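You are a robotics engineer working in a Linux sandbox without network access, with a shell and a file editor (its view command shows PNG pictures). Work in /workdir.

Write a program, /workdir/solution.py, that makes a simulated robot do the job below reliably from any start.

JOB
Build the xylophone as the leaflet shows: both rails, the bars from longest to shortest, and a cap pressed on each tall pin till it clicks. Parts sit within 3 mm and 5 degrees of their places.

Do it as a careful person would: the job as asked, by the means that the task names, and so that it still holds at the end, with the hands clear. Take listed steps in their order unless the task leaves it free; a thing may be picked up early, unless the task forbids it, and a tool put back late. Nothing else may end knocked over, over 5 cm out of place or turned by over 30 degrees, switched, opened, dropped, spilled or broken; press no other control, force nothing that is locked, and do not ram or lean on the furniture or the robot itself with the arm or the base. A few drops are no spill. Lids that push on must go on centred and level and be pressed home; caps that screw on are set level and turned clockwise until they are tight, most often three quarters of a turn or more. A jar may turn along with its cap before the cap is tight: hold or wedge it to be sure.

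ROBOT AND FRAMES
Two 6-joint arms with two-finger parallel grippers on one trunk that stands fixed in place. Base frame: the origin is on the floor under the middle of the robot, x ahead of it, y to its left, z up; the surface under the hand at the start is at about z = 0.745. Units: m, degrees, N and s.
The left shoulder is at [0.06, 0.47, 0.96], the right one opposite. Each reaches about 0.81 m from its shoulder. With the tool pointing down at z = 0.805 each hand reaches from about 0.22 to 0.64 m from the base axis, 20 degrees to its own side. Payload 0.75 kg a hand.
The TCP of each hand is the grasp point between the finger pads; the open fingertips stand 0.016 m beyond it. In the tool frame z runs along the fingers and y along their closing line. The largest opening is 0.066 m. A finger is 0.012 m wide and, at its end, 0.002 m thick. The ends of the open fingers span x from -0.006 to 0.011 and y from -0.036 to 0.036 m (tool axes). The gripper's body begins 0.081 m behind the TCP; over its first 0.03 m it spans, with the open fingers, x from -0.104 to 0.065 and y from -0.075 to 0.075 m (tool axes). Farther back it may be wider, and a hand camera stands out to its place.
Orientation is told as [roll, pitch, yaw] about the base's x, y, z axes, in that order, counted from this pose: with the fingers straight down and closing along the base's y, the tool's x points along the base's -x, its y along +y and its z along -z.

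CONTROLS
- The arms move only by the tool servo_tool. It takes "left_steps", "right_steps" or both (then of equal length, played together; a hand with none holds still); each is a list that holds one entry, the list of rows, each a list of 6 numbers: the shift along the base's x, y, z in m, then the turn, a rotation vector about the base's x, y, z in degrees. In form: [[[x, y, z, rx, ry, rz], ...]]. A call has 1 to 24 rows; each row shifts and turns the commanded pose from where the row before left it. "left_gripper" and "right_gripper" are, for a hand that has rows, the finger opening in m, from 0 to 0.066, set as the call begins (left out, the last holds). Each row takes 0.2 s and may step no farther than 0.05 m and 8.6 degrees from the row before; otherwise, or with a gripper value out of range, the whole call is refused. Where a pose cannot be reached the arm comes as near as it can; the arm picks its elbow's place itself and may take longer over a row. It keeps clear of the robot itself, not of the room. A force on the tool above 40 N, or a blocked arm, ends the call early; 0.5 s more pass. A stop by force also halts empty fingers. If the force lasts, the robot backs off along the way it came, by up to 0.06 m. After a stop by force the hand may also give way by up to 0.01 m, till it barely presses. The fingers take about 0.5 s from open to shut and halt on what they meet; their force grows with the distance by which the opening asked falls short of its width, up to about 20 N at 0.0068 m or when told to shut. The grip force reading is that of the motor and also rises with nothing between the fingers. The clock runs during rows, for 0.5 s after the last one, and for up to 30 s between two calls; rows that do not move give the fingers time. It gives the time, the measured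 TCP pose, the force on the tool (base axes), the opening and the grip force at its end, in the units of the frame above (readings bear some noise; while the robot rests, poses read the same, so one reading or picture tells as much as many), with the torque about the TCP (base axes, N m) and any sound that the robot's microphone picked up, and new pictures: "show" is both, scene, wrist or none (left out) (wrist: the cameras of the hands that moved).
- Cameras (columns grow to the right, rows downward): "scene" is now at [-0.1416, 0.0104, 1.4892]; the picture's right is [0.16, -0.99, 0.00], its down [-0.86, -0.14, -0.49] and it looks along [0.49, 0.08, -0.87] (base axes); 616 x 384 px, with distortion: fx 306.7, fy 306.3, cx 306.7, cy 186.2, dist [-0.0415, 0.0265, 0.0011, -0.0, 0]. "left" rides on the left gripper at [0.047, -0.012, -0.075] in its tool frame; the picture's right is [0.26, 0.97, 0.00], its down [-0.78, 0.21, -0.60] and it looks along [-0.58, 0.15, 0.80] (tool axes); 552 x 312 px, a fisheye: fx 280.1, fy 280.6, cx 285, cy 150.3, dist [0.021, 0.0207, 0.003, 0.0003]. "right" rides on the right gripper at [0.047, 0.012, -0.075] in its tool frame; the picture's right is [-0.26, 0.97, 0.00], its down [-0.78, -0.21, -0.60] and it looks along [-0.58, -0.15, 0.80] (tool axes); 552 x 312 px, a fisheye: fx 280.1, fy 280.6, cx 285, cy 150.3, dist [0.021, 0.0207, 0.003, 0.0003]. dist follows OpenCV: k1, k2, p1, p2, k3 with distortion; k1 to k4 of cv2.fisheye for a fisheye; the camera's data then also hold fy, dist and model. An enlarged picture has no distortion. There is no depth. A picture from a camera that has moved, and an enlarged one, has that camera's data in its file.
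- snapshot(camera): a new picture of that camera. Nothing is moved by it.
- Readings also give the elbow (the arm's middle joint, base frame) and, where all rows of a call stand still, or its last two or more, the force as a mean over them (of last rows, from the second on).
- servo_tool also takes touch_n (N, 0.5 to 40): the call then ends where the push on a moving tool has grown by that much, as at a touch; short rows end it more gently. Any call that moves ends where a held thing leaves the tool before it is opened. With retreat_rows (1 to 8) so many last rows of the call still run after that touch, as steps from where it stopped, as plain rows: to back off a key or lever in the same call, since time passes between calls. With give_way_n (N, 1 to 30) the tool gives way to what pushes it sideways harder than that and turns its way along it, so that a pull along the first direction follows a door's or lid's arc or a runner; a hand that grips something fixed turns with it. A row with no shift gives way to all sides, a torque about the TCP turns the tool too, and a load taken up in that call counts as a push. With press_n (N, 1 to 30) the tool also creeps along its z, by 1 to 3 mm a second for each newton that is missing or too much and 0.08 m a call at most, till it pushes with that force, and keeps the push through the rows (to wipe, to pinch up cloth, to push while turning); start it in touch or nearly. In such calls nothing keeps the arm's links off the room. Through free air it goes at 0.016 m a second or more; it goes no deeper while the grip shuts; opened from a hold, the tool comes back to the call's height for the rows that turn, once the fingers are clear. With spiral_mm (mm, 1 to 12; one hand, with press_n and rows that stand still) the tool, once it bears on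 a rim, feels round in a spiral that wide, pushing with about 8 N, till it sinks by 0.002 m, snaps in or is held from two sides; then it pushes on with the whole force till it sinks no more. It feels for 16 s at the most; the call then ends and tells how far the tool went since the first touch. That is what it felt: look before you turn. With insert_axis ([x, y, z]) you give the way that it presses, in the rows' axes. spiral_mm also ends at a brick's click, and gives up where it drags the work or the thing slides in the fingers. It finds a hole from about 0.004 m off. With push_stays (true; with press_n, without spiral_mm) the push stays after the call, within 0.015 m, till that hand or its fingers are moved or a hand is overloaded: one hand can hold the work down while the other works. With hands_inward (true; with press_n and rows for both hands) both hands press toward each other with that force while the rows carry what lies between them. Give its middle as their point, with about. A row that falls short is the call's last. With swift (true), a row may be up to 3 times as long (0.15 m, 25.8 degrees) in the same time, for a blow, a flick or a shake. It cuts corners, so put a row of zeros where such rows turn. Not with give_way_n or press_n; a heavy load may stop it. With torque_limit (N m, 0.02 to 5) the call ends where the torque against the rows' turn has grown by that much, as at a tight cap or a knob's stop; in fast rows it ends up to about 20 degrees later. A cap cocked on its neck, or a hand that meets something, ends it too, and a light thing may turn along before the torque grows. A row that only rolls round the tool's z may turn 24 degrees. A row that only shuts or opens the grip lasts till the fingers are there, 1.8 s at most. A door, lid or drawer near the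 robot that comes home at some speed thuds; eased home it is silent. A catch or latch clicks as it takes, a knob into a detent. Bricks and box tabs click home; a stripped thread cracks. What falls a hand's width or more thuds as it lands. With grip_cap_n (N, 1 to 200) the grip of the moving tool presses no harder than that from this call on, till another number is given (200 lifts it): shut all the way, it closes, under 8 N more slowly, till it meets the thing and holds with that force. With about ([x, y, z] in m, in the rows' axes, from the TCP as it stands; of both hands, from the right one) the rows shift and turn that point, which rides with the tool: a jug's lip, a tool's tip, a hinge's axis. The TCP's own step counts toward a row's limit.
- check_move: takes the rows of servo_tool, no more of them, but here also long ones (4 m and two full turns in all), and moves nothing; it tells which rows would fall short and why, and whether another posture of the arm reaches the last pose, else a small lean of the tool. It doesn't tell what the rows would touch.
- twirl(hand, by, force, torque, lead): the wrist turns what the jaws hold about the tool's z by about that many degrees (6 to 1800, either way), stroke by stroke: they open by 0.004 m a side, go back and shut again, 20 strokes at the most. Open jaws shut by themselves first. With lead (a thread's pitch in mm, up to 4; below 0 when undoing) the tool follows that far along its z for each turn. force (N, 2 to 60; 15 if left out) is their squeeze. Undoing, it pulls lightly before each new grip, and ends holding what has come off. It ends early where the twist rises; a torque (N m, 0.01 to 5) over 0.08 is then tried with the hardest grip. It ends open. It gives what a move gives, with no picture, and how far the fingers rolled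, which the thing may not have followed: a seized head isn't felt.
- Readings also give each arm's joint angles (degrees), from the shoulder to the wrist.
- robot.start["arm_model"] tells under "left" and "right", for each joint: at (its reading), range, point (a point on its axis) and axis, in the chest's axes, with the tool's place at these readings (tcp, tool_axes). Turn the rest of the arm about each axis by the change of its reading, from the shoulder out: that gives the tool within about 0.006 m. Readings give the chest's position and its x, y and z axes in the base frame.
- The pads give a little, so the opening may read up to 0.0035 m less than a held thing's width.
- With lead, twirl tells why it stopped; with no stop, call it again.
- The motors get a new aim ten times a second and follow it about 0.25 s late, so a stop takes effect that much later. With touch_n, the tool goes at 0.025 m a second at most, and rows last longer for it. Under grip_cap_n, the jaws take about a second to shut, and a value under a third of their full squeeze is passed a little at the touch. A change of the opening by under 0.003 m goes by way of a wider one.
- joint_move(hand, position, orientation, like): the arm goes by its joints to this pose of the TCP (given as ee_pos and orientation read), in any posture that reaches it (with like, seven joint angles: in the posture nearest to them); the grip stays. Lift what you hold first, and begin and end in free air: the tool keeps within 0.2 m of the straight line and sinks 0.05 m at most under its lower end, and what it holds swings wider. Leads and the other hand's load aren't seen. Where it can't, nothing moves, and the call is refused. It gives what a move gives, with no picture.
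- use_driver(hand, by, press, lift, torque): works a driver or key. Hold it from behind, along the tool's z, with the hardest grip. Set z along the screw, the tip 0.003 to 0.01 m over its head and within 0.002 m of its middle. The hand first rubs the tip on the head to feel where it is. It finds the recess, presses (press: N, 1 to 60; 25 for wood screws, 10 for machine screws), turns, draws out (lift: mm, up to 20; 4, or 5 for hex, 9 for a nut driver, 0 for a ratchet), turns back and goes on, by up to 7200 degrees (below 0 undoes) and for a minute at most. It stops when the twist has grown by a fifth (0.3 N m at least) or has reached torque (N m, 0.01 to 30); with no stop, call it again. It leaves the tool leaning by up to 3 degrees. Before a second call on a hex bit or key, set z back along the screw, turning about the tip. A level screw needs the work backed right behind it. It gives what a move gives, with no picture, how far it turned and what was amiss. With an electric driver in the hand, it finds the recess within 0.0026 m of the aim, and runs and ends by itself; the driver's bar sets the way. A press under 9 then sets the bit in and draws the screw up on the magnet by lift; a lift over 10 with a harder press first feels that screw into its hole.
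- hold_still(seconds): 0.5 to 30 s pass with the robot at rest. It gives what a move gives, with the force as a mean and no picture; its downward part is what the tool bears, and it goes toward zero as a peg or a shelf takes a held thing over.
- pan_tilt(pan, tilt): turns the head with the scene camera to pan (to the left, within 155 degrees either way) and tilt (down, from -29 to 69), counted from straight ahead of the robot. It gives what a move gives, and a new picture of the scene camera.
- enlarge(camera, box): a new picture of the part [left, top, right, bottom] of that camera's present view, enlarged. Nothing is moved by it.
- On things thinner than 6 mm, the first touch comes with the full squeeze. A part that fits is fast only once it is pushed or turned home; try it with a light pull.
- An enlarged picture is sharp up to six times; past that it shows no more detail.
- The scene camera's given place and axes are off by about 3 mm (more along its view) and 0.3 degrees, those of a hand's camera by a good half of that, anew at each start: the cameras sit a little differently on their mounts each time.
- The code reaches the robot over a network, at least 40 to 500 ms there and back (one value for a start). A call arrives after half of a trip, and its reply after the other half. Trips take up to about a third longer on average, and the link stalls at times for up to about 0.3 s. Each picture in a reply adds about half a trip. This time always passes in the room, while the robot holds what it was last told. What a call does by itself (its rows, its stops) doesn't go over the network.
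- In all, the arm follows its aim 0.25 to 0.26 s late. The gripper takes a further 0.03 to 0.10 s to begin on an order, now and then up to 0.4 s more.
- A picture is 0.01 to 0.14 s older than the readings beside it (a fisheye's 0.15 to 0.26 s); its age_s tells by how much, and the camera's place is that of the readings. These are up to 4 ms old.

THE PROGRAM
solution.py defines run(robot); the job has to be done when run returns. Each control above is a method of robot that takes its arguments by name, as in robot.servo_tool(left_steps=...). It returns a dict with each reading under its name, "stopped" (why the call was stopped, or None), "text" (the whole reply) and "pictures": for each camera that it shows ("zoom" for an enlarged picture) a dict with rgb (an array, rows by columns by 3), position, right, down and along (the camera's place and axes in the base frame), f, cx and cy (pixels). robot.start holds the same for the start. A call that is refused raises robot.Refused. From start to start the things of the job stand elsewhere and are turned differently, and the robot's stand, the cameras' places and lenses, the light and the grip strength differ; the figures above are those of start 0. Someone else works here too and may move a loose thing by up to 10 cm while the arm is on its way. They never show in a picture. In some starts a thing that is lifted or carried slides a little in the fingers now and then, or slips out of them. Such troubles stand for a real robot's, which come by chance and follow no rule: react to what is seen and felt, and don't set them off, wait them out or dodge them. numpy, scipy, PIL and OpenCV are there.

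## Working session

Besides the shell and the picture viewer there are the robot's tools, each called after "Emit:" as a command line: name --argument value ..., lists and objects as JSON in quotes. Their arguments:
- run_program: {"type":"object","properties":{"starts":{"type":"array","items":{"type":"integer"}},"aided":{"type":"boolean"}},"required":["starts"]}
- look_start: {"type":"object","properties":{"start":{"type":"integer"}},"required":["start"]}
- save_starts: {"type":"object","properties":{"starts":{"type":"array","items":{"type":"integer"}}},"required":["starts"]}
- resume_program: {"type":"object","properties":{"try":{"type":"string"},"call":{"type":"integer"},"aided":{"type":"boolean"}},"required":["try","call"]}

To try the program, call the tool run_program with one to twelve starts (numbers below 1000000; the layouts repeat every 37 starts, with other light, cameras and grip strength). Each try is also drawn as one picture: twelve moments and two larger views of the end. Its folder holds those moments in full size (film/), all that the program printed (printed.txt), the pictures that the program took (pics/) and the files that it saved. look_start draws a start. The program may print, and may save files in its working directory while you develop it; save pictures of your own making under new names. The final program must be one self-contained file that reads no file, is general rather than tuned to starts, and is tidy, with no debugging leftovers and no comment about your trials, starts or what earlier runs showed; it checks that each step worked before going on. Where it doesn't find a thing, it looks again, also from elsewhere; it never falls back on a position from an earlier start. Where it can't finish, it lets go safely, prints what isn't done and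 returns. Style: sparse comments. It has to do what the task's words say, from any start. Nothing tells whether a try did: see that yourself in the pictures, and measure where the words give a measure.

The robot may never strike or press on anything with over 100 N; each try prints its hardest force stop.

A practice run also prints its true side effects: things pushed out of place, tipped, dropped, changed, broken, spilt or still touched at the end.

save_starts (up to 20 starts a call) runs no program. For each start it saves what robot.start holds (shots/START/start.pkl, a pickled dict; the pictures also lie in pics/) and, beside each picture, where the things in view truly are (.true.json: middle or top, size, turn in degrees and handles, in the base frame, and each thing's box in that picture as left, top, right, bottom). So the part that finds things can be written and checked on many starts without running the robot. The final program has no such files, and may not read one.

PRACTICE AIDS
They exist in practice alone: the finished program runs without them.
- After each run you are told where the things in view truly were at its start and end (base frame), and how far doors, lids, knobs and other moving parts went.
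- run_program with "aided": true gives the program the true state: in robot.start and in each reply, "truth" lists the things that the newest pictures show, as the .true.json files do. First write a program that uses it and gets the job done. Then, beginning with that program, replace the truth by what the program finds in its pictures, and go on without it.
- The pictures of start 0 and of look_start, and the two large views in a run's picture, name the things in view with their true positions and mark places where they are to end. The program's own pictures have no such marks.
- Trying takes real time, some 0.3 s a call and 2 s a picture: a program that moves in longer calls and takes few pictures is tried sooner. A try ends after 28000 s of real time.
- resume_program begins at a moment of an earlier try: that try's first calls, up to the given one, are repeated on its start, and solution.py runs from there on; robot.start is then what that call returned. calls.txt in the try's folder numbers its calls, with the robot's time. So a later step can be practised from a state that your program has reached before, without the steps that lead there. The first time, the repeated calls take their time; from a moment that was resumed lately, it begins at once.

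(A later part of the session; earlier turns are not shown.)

View /tmp/m1.png

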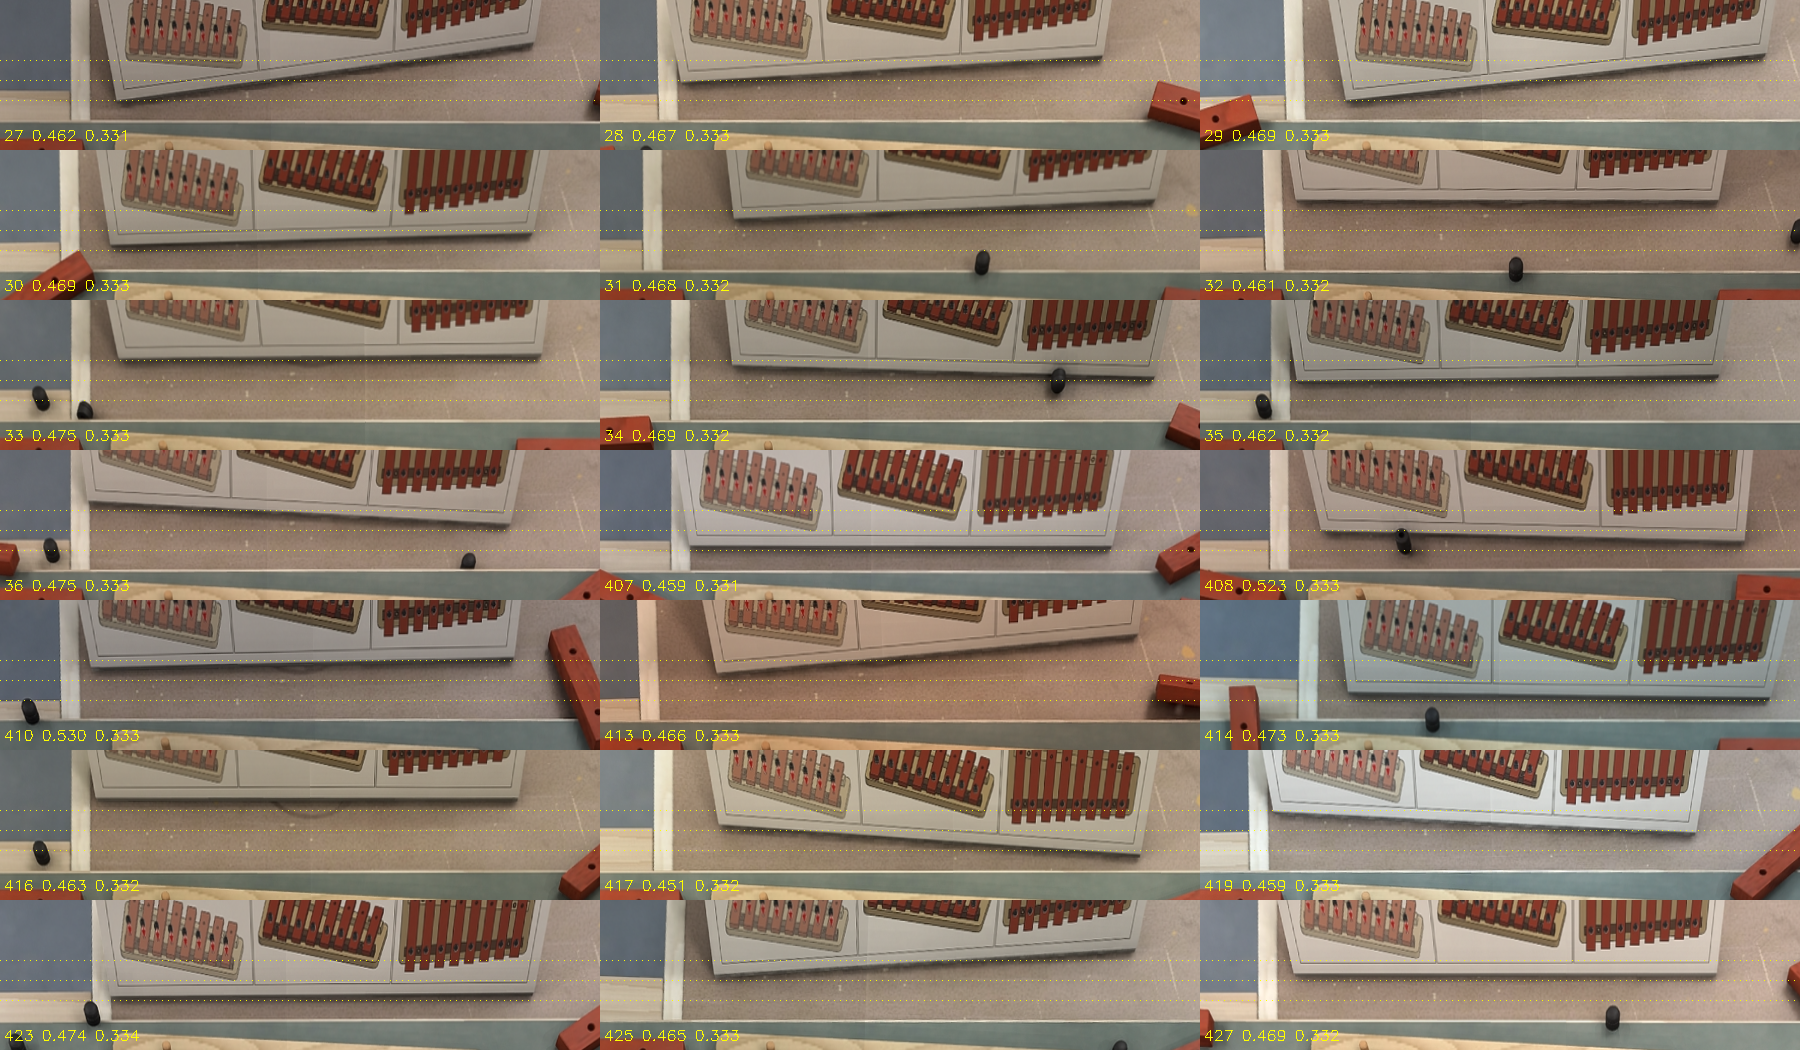

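View /workdir/runs/045_start34/film.png

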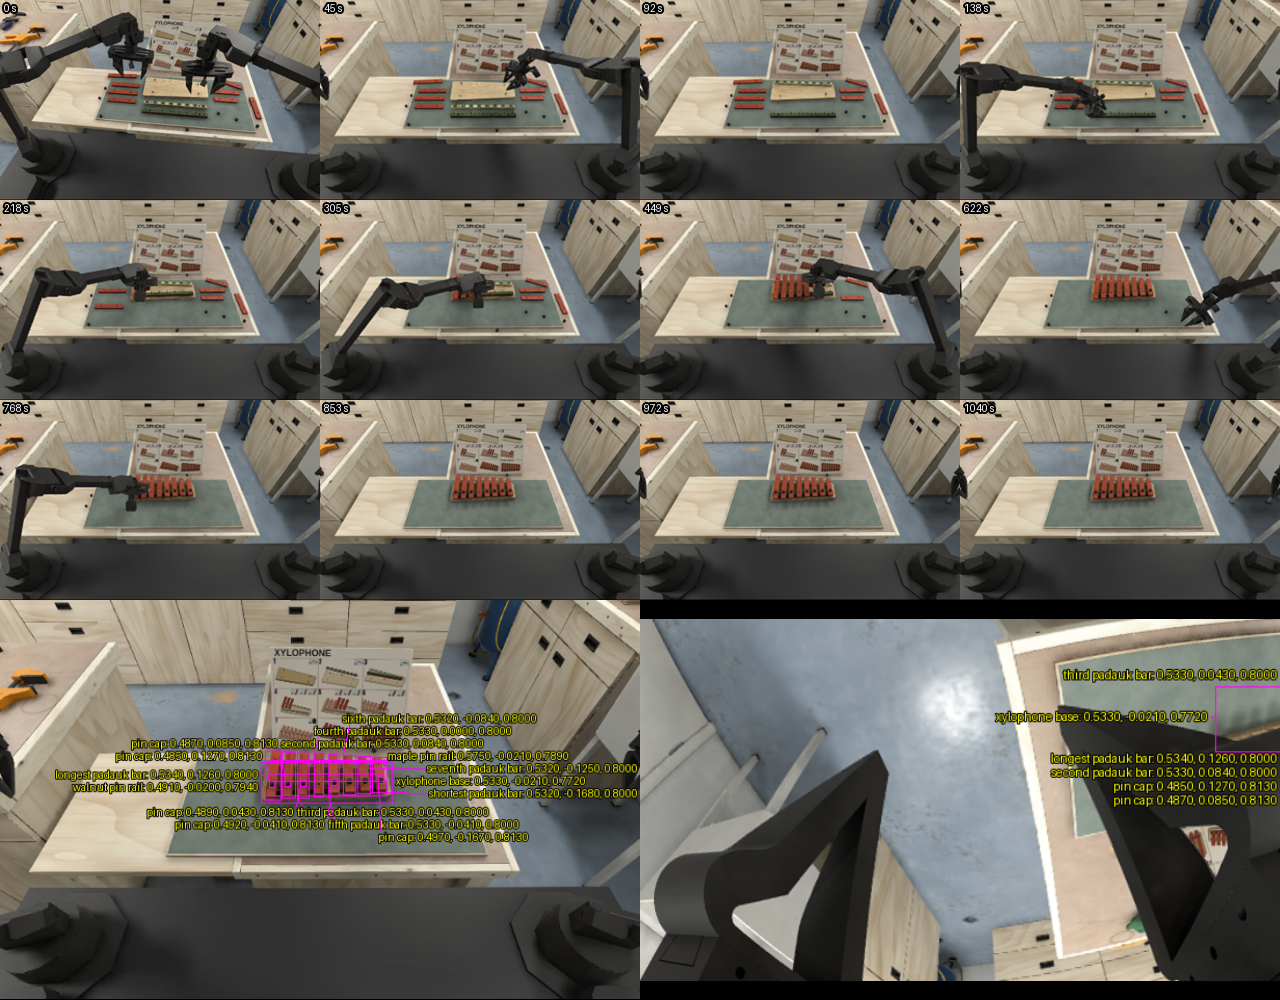

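```bash
cd /workdir && wc -l src/* && cat src/f_survey.py
```

```text
    93 src/a_geom.py
    96 src/b_parts.py
   248 src/c_vision.py
   225 src/d_arm.py
   155 src/e_world.py
   469 src/f_survey.py
   267 src/g_plan.py
   786 src/h_job.py
    94 src/z_debug.py
  2433 total


# ---------------------------------------------------------------- finding the parts

RIM = 3.5 * MM
LEVELS = (MAT + BASE_H + PAD_TOP + BAR_H, MAT + BASE_H, MAT + BAR_H, MAT, TABLE)
SHARP = 1400.0
SHEET = np.array([-1200, -350]), (2400, 750)


def stitch(tiles):
    corner, size = SHEET
    sheet = np.zeros((size[1], size[0], 3), np.uint8)
    for tile in tiles:
        k = SHARP / tile["f"]
        M = np.c_[k * np.eye(2), -k * np.array([tile["cx"], tile["cy"]]) - corner]
        cv2.warpAffine(np.ascontiguousarray(tile["rgb"][..., :3]), M, size, sheet, cv2.INTER_LINEAR, cv2.BORDER_TRANSPARENT)
    return View({**tiles[-1], "rgb": sheet, "f": SHARP, "cx": -corner[0], "cy": -corner[1]})


def panorama(robot, tilt):
    """One sharp picture of the whole table, pieced together from enlarged ones of the head camera."""
    pic = robot.pan_tilt(pan=0, tilt=tilt)["pictures"]["scene"]
    size, tiles = np.array(pic["rgb"].shape[1::-1]), []
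    for v in (-160, 205):
        for u in (-885, -295, 295, 885):
            d = np.array([u, v]) / SHARP
            middle = np.array([pic["cx"], pic["cy"]]) + pic["f"] * d * np.polyval([*pic["dist"][1::-1], 1], d @ d)
            box = np.clip(middle + np.array([[-0.5], [0.5]]) * size * pic["f"] / SHARP, 0, size)
            tiles.append(robot.enlarge(camera="scene", box=[int(round(b)) for b in box.ravel()])["pictures"]["zoom"])
    return stitch(tiles)


def opened(mask, radius):
    return cv2.morphologyEx(mask.astype(np.uint8), cv2.MORPH_OPEN, disc(radius))


def blobs(mask, least):
    """The places of the cells of each connected patch larger than least (m2), the largest first."""
    count, labels, stats, _ = cv2.connectedComponentsWithStats(mask.astype(np.uint8))
    order = sorted(range(1, count), key=lambda k: -stats[k, 4])
    return [np.argwhere(labels == k) * CELL + CORNER for k in order if stats[k, 4] * CELL ** 2 > least]


def rectangle(P):
    """Middle, heading of the long side, length and width of the smallest rectangle round the points."""
    middle, (a, b), angle = cv2.minAreaRect(P.astype(np.float32))
    return np.array(middle), angle * DEG + (np.pi / 2 if a < b else 0), max(a, b), min(a, b)


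def strip(P, width):
    """The strip of that width that holds most points: its middle, heading, length and which points."""
    best = (-1,)
    for yaw in np.arange(180) * DEG:
        v = P @ [-np.sin(yaw), np.cos(yaw)]
        k = int(width / MM)
        counts = np.convolve(np.bincount(((v - v.min()) / MM).astype(int)), np.r_[np.ones(k), -np.ones(4)])
        if counts.max() > best[0]:
            best = (counts.max(), yaw, v, v.min() + (counts.argmax() + 1 - k / 2) * MM)
    _, yaw, v, level = best
    held = np.abs(v - level) < width / 2
    along, across = np.array([np.cos(yaw), np.sin(yaw)]), np.array([-np.sin(yaw), np.cos(yaw)])
    u = P[np.abs(v - level) < width / 3] @ along if np.any(np.abs(v - level) < width / 3) else P[held] @ along
    return along * (u.min() + u.max()) / 2 + across * v[held].mean(), yaw, np.ptp(u), np.abs(v - level) < 0.8 * width


def resting(part, T, ground):
    """T lowered and tipped till the part lies on the ground."""
    corners = apply(T, part.body) - T[:3, 3]
    P = corners[np.argsort(corners[:, 2])[:len(corners) // 2]]
    P = np.vstack([P, (P[:, None] + P[None]).reshape(-1, 3) / 2])
    middle = P.mean(0)
    heights = ground.height(P + T[:3, 3], 0)
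    plane = linprog([1, 0, 0], -np.c_[np.ones(len(P)), (P - middle)[:, :2]], -heights, bounds=[(0, 2), (-0.9, 0.9), (-0.9, 0.9)]).x
    R = rot(np.cross(EZ, unit([-plane[1], -plane[2], 1])))
    return pose([*(T[:2, 3] + middle[:2]), plane[0]]) @ pose(-R @ middle, R @ T[:3, :3])


class Search:
    """Looks for parts in one picture, through maps of it as seen from above."""

    def __init__(self, view):
        self.view, self.known = view, []

    def above(self, img, z):
        at = np.moveaxis(np.indices(CELLS), 0, -1) * CELL + CORNER
        uv = self.view.project(np.dstack([at, np.full(CELLS, z)]))
        near = self.view.inside(uv) & (at[..., 0] > 0.2) & (at[..., 0] < 0.8)
        return self.view.sample(img, uv) * near.reshape(CELLS + (1,) * (img.ndim - 2))

    def free(self, mask, z, kinds=None):
        """The mask from above, without the known things (of those kinds)."""
        taken = self.view.hidden.copy()
        for kind, V in self.known:
            if kinds is None or kind in kinds:
                self.view.paint(taken, V)
        return self.above((mask * (cv2.dilate(taken, np.ones((7, 7))) == 0)).astype(np.float32), z) > 0.5

    def take(self, T, shapes):
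        for kind, V in moved(inv(self.view.T) @ T, shapes):
            self.known.append((kind, V))
            if kind == "red":
                self.view.paint(self.view.backdrop, V)

    def lay(self, T, shapes, sigma, reach=(14, 9, 5, 3, 2)):
        fit = fit_pose(self.view, inv(self.view.T) @ T, shapes, sigma, reach)
        fit.T = self.view.T @ fit.C
        return fit

    def lifted(self, xy, z, new_z):
        """The point seen at xy on the level z, if it lies on the level new_z instead."""
        return self.view.on_plane(self.view.project(np.r_[xy, z]), new_z)

    def mat(self):
        """The pose and size of the mat's felt."""
        colours = np.dstack(tints(self.above(self.view.img, MAT)))
        (x0, y0), (x1, y1) = cells(np.array([[0.33, -0.35], [0.6, 0.35]]))
        inner = colours[x0:x1, y0:y1].reshape(-1, 3)
        usual = np.median(inner[inner[:, 0] <= np.percentile(inner[:, 0], 40)], 0)
        mask = opened(np.linalg.norm((colours - usual) / [0.02, 0.028, 0.9], axis=2) < 1, 4 * MM)
        patches = blobs(mask, 0.02)
        if not patches:
            raise Trouble("the mat is not in sight")
        middle, yaw, length, depth = rectangle(patches[0])
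        T, size = flat([*middle, MAT], wrap(2 * yaw - np.pi) / 2), np.array([depth, length])
        C = inv(self.view.T) @ T
        X, _, uv, weight, _ = find_edges(self.view, C, outline(self.view, C, felt_shapes(size)), 9)
        seen, sides = apply(inv(T), self.view.on_plane(uv, MAT)), np.outer([-0.5, 0.5], size)
        for (end, axis), side in np.ndenumerate(sides.copy()):
            on = (weight > 0.3) & (np.abs(X[:, axis] - side) < 0.1 * MM)
            sides[end, axis] = np.median(seen[on, axis]) if on.sum() > 8 else side
        return T @ pose([*sides.mean(0), 0]), sides[1] - sides[0]

    def base(self, mat, size, shapes):
        warm = tints(self.above(self.view.img, MAT + BASE_H))[1]
        on_mat = np.zeros(CELLS, np.float32)
        raise_to(on_mat, apply(mat, block(0, 0, 0, 0, *size - 0.015)))
        wood = cv2.morphologyEx(((warm > 0.035) * (on_mat > 0)).astype(np.uint8), cv2.MORPH_CLOSE, disc(4 * MM))
        fits = []
        for P in blobs(opened(wood, 0.035), 0.02):
            middle, yaw, _, _ = rectangle(P)
            # Wood that lies against the base shifts the middle of the patch.
            for aside in np.array([[0, 0, 0], [14, 0, 0], [-14, 0, 0], [0, 14, 0], [0, -14, 0]]) * MM:
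                for turn in () if any(fit.good(0.8) for fit in fits) else (-90, 90, -93, 93, -87, 87):
                    T = flat([*middle, MAT] + aside, yaw + turn * DEG)
                    fits.append(self.lay(T, shapes, [0.02, 0.02, 0.02, 0.1 * DEG, 0.1 * DEG, 0.1], (24, 14, 9, 5, 3, 2)))
        return max(fits, key=Fit.worth, default=None)

    def lying(self, part, middle, z, R, ground):
        """Fits a part that was seen about middle on the level z, turned like R, in each way that it may rest there."""
        half = min(part.size[2], RAIL_H) / 2
        at = lambda floor: pose(self.lifted(middle, z, floor + np.ptp(part.body @ R[2]) / 2) - R[:, 2] * half, R)
        under = apply(at(MAT), part.body)
        floors = np.unique(ground.height(np.vstack([under + d for d in ring(0, 0, 0, 0.008, 4)]), 0).round(3))
        starts = [(at(floor), 0) for floor in floors[:4]]
        if len(floors) > 1:
            across = np.cross(EZ, R[:, 0]) * 0.005
            rests = [shifted(resting(part, shifted(at((floors[0] + floors[-1]) / 2), k * across), ground), -k * across)
                     for k in (-2, -1, 0, 1, 2)]
            rests += [turned(at(floors[0] + 0.008), roll * DEG * R[:, 0], at(floors[0] + 0.008 + half)[:3, 3]) for roll in (-35, 35)]
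            starts += [(T, 1) for T in rests if T[2, :3] @ R[2] < 0.999]
        fits = []
        for T, tipped in starts:
            upright = np.abs(R[2, 1:]) > 0.5
            sigma = np.r_[0.01, np.where(upright, (0.5 + 2 * tipped) * MM, 0.01),
                          (1 + 14 * tipped) * DEG, np.where(upright, 0.1, 0.3 * DEG)]
            for reach in ((14, 9, 5), (7, 4, 3, 2)):
                fit = self.lay(T, part.shapes, sigma, reach)
                level = pose(fit.T[:3, 3], rot(EZ * wrap(heading(fit.T[:3, 0]) - heading(R[:, 0]))) @ R)
                rest = resting(part, level, ground)
                T = turned(fit.T, tipped * (rest[2, 0] - fit.T[2, 0]) * np.cross(R[:, 0], EZ), fit.T[:3, 3])
            fit.doubt = abs(rest[2, 3] - fit.T[2, 3]) / 0.05 + abs(rest[2, 0] - fit.T[2, 0]) / 3
            fits.append(fit)
        return max(fits, key=Fit.worth)

    def dropped(self, T, part, ground):
        """T moved along the line of sight till the part touches the ground."""
        ray = unit(T[:3, 3] - self.view.T[:3, 3])
        steps = np.arange(-0.07, 0.07, MM)[:, None] * ray / -ray[2]
        room = ground.room(apply(T, part.body) + steps[:, None], 0)
        return shifted(T, steps[np.argmax(room < 0.5 * MM)])

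    def tumbled(self, part, middle, z, R, ground):
        """Fits a part that may lean on something, in any attitude near R."""
        half, fits = EZ * min(part.size[2], RAIL_H) / 2, []
        for roll, pitch in product((0, -25, 25, -55, 55, 90) if part.kind == "bar" else (0, -25, 25), (0, -8, 8, -19, 19)):
            T = pose(np.r_[middle, z], rot(np.cross(EZ, R[:, 0]) * pitch * DEG) @ R @ rot(EX * roll * DEG)) @ pose(-half)
            for far in (8 * MM, 4 * MM):
                fit = locate(self.view, self.dropped(T, part, ground), part.shapes, half, spans(6, [12, 5, 5]), far)
                T = fit.T
            fit.doubt = 0.04 + np.linalg.norm(self.dropped(T, part, ground) - T) / 0.1
            fits.append(fit)
        return max(fits, key=Fit.worth)

    def any_way(self, bar, middle, z, yaw, ground):
        """Fits a bar that does not lie plainly flat: it may also stand on its edge or lean."""
        R = rot(EZ * yaw)
        return max(self.lying(bar, middle, z, R @ rot(EX * np.pi / 2), ground), self.tumbled(bar, middle, z, R, ground), key=Fit.worth)

    def rails(self, rails, ground):
        rg, warm, lum = tints(self.view.img)
        z = MAT + RAIL_H
        mat = np.median(self.above(lum, MAT)[np.abs(ground.z - MAT) < MM])
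        for mask in (rg < -0.11, (warm > 0.27) & (rg < 0.15)):
            P = np.argwhere(self.free(mask, z, ("green", "brass", "dowel", *WOODS))) * CELL + CORNER
            for _ in range(3):
                if len(P) < 12 or all(rail.T is not None for rail in rails):
                    break
                middle, yaw, _, held = strip(P, 0.016)
                P = P[~held]
                fits = []
                for roll in (0, np.pi / 2, -np.pi / 2):
                    R = rot(EZ * yaw) @ rot(EX * roll)
                    centre = self.lifted(middle, z, MAT + 0.009 + 0.011 * R[2, 2]) - 0.011 * R[:, 2]
                    wood = self.view.sample(lum, self.view.project(centre + np.outer(np.arange(-2, 3) * PITCH, R[:, 0]))[None])
                    rail = rails[int(np.median(wood) < mat)]
                    if rail.T is None:
                        fits.append((self.lying(rail, centre[:2], centre[2], R, ground), rail, centre, R))
                if fits and not any(entry[0].good(0.6, 80) for entry in fits):
                    fits += [(self.tumbled(rail, centre[:2], centre[2], R, ground), rail) for _, rail, centre, R in fits]
                fit, rail = max(fits, key=lambda entry: entry[0].worth(), default=(None, None))[:2]
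                if fit and fit.good(0.5, 80):
                    rail.T, rail.sure = fit.T, fit.worth() > 0.7
                    self.take(rail.T, rail.shapes)

    def bars(self, bars, ground):
        z, found = MAT + BAR_H / 2, []
        for P in blobs(opened(self.free(tints(self.view.img)[0] > 0.18, z, ["red"]), 4 * MM), 0.001):
            while len(P) * CELL ** 2 > 0.001 and bars:
                middle, yaw, length, held = strip(P, 0.032)
                P = P[~held]
                near = [bar for bar in bars if abs(bar.size[0] - length) < 0.035]
                fits = {bar: self.lying(bar, middle, z, rot(EZ * yaw), ground) for bar in near}
                if not any(fit.worth() > 0.62 and fit.kinds.get("hole", 0) > 0.3 for fit in fits.values()):
                    fits = {bar: max(fit, self.any_way(bar, middle, z, yaw, ground), key=Fit.worth) for bar, fit in fits.items()}
                if any(fit.good(0.45, 30) for fit in fits.values()):
                    found.append(fits)
        worth = np.array([[fits[bar].worth() if bar in fits else 0 for bar in bars] for fits in found]).reshape(len(found), len(bars))
        for row, column in zip(*linear_sum_assignment(-worth)):
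            if worth[row, column] > 0:
                bar = bars[column]
                bar.T = found[row][bar].T
                bar.sure = worth[row, column] > 0.7 and bar.T[2, 2] > 0.7
                self.take(bar.T, bar.shapes)

    def crossing(self, bar, ground, allowed):
        """Finds a bar that lies partly on others, where its outline holds the most red that they do not account for."""
        z, red, options = MAT + BAR_H / 2, tints(self.view.img)[0] > 0.18, []
        bare = cv2.morphologyEx(self.free(red, z, []).astype(np.uint8), cv2.MORPH_CLOSE, disc(6 * MM)) == 0
        gain = (opened(self.free(red, z, ["red"]) & allowed, 2 * MM) - 1.5 * bare).astype(np.float32)
        for yaw in np.arange(0, 180, 3) * DEG:
            corners = np.round(apply(flat(0, yaw), bar.body)[:, 1::-1] / CELL + 50).astype(np.int32)
            score = cv2.filter2D(gain, -1, cv2.fillConvexPoly(np.zeros((101, 101), np.float32), cv2.convexHull(corners), 1))
            options.append((score.max() * CELL ** 2, yaw, np.unravel_index(score.argmax(), CELLS)))
        area, yaw, at = max(options)
        if area > 0.0003:
            middle = np.array(at) * CELL + CORNER
            fit = max(self.lying(bar, middle, z, rot(EZ * yaw), ground), self.any_way(bar, middle, z, yaw, ground), key=Fit.worth)
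            say("  crossing", bar.name, area * 1e6, fit.share, fit.count, fit.doubt, fit.kinds)  #DBG
            if fit.good(0.5, 20) and fit.kinds.get("red", 0) > 0.5:
                bar.T, bar.sure = fit.T, False
                self.take(bar.T, bar.shapes)

    def caps(self, ground, allowed):
        """Dark lumps with a cap's size and outline, the plainest first: how plain each is, and its middle."""
        z, half = MAT + 0.002, EZ * CAP_H / 2
        rg, _, lum = tints(self.above(self.view.img, z))
        core = cv2.blur(lum, (5, 5))
        steps = np.round(ring(0, 0, 0, 0.015)[:, :2] / CELL).astype(int)
        around = np.sort([np.roll(cv2.blur(lum, (2, 2)), step, (0, 1)) for step in steps], axis=0)[5]
        grey = (np.abs(cv2.blur(rg, (4, 4))) < 0.06) & (cv2.erode(lum, disc(0.02)) > np.log(13))
        score = (around - core) * grey * allowed * self.free(1, z, ("black", "walnut"))
        turns = [np.eye(3)] + [rot(EZ * yaw * DEG) @ rot(EY * np.pi / 2) for yaw in range(0, 360, 45)]
        out = []
        while len(out) < 32 and score.max() > 0.35:
            peak = np.unravel_index(score.argmax(), CELLS)
            dark = np.argwhere(lum < (core[peak] + around[peak]) / 2)
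            seen = dark[np.linalg.norm(dark - peak, axis=1) * CELL < 0.012].mean(0) * CELL + CORNER
            under = {level: ground.height(self.lifted(seen, z, level + CAP_R), 0.004) - level for level in LEVELS}
            levels = (MAT, TABLE) if under[MAT] < 2 * MM else LEVELS
            level = next(level for level in levels if -2 * MM < under[level] < (0.009 if level > MAT else 1))
            fits = []
            for R, far in product(turns, (2, 5)):
                if not any(fit.worth() > 0.8 or (len(fits) > 5 and score[peak] < 0.55) for fit in fits):
                    T = pose(self.lifted(seen, z, level + CAP_R) - R @ half, R)
                    fits.append(locate(self.view, T, cap_shapes(), half, spans(far, 0.1), far * MM))
            fit = max(fits, key=Fit.worth)
            middle = apply(fit.T, half)
            out.append((fit.worth() + min(score[peak], 1.6) / 4, self.lifted(middle[:2], middle[2], level + CAP_R)))
            cv2.circle(score, (int(peak[1]), int(peak[0])), 7, 0, -1)
        return sorted(out, key=lambda lump: -lump[0])

    def redness(self, part):
        """How much of the part's place looks like a bar."""
        inner = ring(0, 0, 10 * MM, 3 * MM) if part.kind == "cap" else lattice((-55, 55), (-8, 8), (4, 8))
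        return np.mean(tints(self.view.sample(self.view.img, self.view.project(apply(part.T, inner))[None]))[0] > 0.18)

    def in_seat(self, bar):
        """False if a fitted bar is plainly gone, or plainly lies elsewhere."""
        fit = locate(self.view, bar.T, bar.shapes[:1], EZ * BAR_H / 2, spans([8, 8, 0.5], [0.5, 0.5, 8]), 9 * MM)
        holes = np.outer([-1, 1], EX) * 0.277 * bar.size[0]
        off = np.linalg.norm(apply(fit.T, holes) - apply(bar.T, holes), axis=1).max()
        say("  in seat", bar.name, self.redness(bar), fit.share, fit.count, off / MM)  #DBG
        return self.redness(bar) > 0.4 and not (fit.good(0.6) and off > 5 * MM)


class Table:
    """What is known of the kit: where its parts lie and which are fitted."""

    def __init__(self):
        self.base = Part("base", "the base", base_shapes(), (0.147, 0.36, BASE_H))
        self.rails = [Part("rail", f"the {wood} rail", rail_shapes(wood), (RAIL_L, RAIL_W, PAD_TOP)) for wood in WOODS]
        self.bars = [Part("bar", f"bar {i + 1}", bar_shapes(i), (BAR_L[i], BAR_W, BAR_H)) for i in range(8)]
        self.seats = dict(zip(self.rails + self.bars, [*map(rail_place, WOODS), *map(bar_place, range(8))]))
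        self.caps, self.ghosts, self.askew = [], [], []
        self.floor = bare_floor()
        self.mat = self.mat_size = self.allowed = self.bounds = self.gain = self.head = None
        self.head_error = np.zeros(3)

    def parts(self):
        return [part for part in [self.base] + self.rails + self.bars + self.caps if part.T is not None]

    def loose(self):
        return [part for part in self.parts()[1:] if part.on is None]

    def ground(self, *without):
        """What the hands have to keep clear of."""
        return Ground(self.floor if self.bounds is None else self.bounds, [part for part in self.parts() if part not in without])

    def supports(self):
        """What a loose part may lie on."""
        return Ground(self.floor, self.parts())

    def to_fit(self):
        return [part for part in self.rails + self.bars if part.on is None]

    def to_come(self):
        """Stand-ins for the rails and bars that are still to be fitted, in their seats."""
        return [Part(part.kind, part.name, part.shapes, part.size, self.base.T @ self.seats[part]) for part in self.to_fit()]

    def caps_on(self, pin):
        return [cap for cap in self.caps if cap.on is not None and np.linalg.norm((cap.on - pin)[:3, 3]) < 0.01]

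    def free_pins(self):
        return [pin for pin in map(cap_place, range(8)) if not self.caps_on(pin)]

    def capped(self, point, but=None):
        """Whether a fitted cap stands there."""
        return any(cap.on is not None and cap is not but and np.linalg.norm(cap.middle() - point) < 0.01 for cap in self.caps)

    def over_base(self, point, near=0):
        return Ground(self.floor * 0, [self.base]).height(point, near) > 0

    def bars_over(self, point):
        """The bars on the rails that no cap holds down and that lie next to the point, the nearest first."""
        aside = {bar: np.abs(apply(inv(bar.T), point)[:2]) for i, bar in enumerate(self.bars)
                 if bar.T is not None and bar.T[2, 3] > MAT + 0.03 and not self.caps_on(cap_place(i))}
        return sorted((bar for bar in aside if np.all(aside[bar] < [bar.size[0] / 2, 0.04])), key=lambda bar: aside[bar][1])

    def place_cap(self, cap):
        """A cap that stands on a pin counts as fitted, so that it is never lifted; it still has to be pressed."""
        cap.on, at = None, apply(inv(self.base.T), cap.middle()) - EZ * CAP_H / 2
        if not self.to_fit():
            cap.on = next((pin for pin in self.free_pins() if np.linalg.norm(at - pin[:3, 3]) < 7.5 * MM), None)

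    def wanted(self):
        """The parts in sight that may be fitted next."""
        due = self.to_fit()[:1] or [cap for cap in self.caps if cap.on is not None and not cap.fast] or self.loose()
        return [part for part in due if part.T is not None]

    def steps_left(self):
        return len(self.to_fit()) + 8 - sum(cap.fast for cap in self.caps)

    def undone(self):
        caps = self.steps_left() - len(self.to_fit())
        return [part.name for part in self.to_fit() + self.askew] + [f"{caps} of the caps"] * (caps > 0)

    def seats_for(self, part):
        """A part's seat; for a loose cap, the free pin at its own end of the row."""
        if part.kind != "cap":
            return [self.seats[part]]
        return [part.on if part.on is not None else self.free_pins()[0 if part.T[1, 3] > 0 else -1]]

    def move_base(self, T):
        self.base.T = flat([*T[:2, 3], MAT], heading(T[:3, 0]))
        for part in self.rails + self.bars + self.caps:
            if part.on is not None:
                part.T = self.base.T @ part.on

    def assembly(self):
        """The shapes of the base and of what is fitted to it, the lowest first."""
        out = base_shapes([wood for wood, rail in zip(WOODS, self.rails) if rail.on is None])
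        for rail in self.rails:
            out += [] if rail.on is None else moved(rail.on, rail.shapes)
        for i, bar in enumerate(self.bars):
            if bar.on is not None:
                out += [*moved(bar.on, bar.shapes[:1]), ("brass", apply(cap_place(i), pin_tip()))]
        for cap in self.caps:
            out += [] if cap.on is None else moved(cap.on, cap.shapes)
        return out

    def scenery(self, but=None):
        loose = [shape for part in self.loose() if part is not but for shape in moved(part.T, part.shapes)]
        return moved(self.mat, felt_shapes(self.mat_size)) + moved(self.base.T, self.assembly()) + loose

    def first_look(self, view):
        """Finds the mat, and the head camera's error in height from the size of the base."""
        search = Search(view)
        fit = search.base(*search.mat(), self.assembly())
        if not (fit and fit.good(0.5, 60)):
            raise Trouble("the base is not in sight")
        self.head_error = view.T[:3, 2] * (MAT - fit.T[2, 3]) / view.T[2, 2]
        view.T = shifted(view.told, self.head_error)
        self.head = view.T[:3, 3]
        self.mat, self.mat_size = search.mat()
        depth, length = self.mat_size + 2 * RIM
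        raise_to(self.floor, apply(self.mat, block(0, 0, 0, 0, depth, length)))
        # The leaflet leans back behind the mat.
        self.bounds = self.floor.copy()
        for h in np.arange(0.01, 0.3, 0.01):
            raise_to(self.bounds, apply(self.mat, block(depth / 2 + 0.24 + h / 2, 0, 0, 0, 0.4, 0.52)) + EZ * (h - MAT + TABLE))
        self.allowed = np.zeros(CELLS, np.float32)
        raise_to(self.allowed, apply(self.mat, block(0.02, 0, 0, 0, depth + 0.17, length + 0.44)))
        self.allowed = (self.allowed > 0) & (self.bounds < TABLE + 0.035)

    def inspect(self, search):
        """Looks anew for fitted parts that have left their seats; a bar that a cap holds down is only noted."""
        self.caps = [cap for cap in self.caps if cap.on is None or search.redness(cap) < 0.5]
        self.askew = []
        for bar, pin in zip(self.bars, map(cap_place, range(8))):
            if bar.on is None or search.in_seat(bar):
                continue
            if any(cap.fast for cap in self.caps_on(pin)):
                self.askew.append(bar)
            else:
                for part in [bar] + self.caps_on(pin):
                    part.T = part.on = None

    def look(self, view, whole=True):
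        """Finds the parts in a picture. In one of the whole table, what is not where it was is looked for anew."""
        search = Search(view)
        if whole:
            known = self.base.T is not None
            fit = search.lay(self.base.T, self.assembly(), [0.005, 0.005, MM, 0.1 * DEG, 0.1 * DEG, DEG]) if known else None
            if not (fit and fit.good(0.6, 60)):
                fit = search.base(self.mat, self.mat_size, self.assembly())
            if not (fit and fit.good(0.5, 60)):
                raise Trouble("the base is not in sight")
            self.move_base(fit.T)
            self.inspect(search)
        search.take(self.base.T, self.assembly())
        for part in self.loose():
            if whole and (part.kind == "cap" or not search.lay(part.T, part.shapes, spans(2, 1), (5, 3, 2)).good(0.72)):
                part.T = part.T if part.kind == "bar" and part.sure and search.redness(part) > 0.9 else None
            if part.T is not None:
                search.take(part.T, part.shapes)
        search.rails(self.rails, self.supports())
        search.bars([bar for bar in self.bars if bar.T is None], self.supports())
        for bar in self.bars:
            if bar.T is None:
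                search.crossing(bar, self.supports(), self.allowed)
        self.caps = [cap for cap in self.caps if cap.T is not None]
        for plainness, middle in search.caps(self.supports(), self.allowed):
            taken = [search.lifted(p[:2], p[2], middle[2]) for p in self.ghosts + [cap.middle() for cap in self.caps]]
            enough = 0.95 if len(self.caps) > 7 else 0.68 if whole else 0.88
            if plainness > enough and all(np.linalg.norm(middle - p) > 0.009 for p in taken):
                say("  lump", plainness, middle / MM) if plainness < 0.95 else None  #DBG
                self.caps.append(new_cap(pose(middle - EZ * CAP_H / 2)))
                self.place_cap(self.caps[-1])
```

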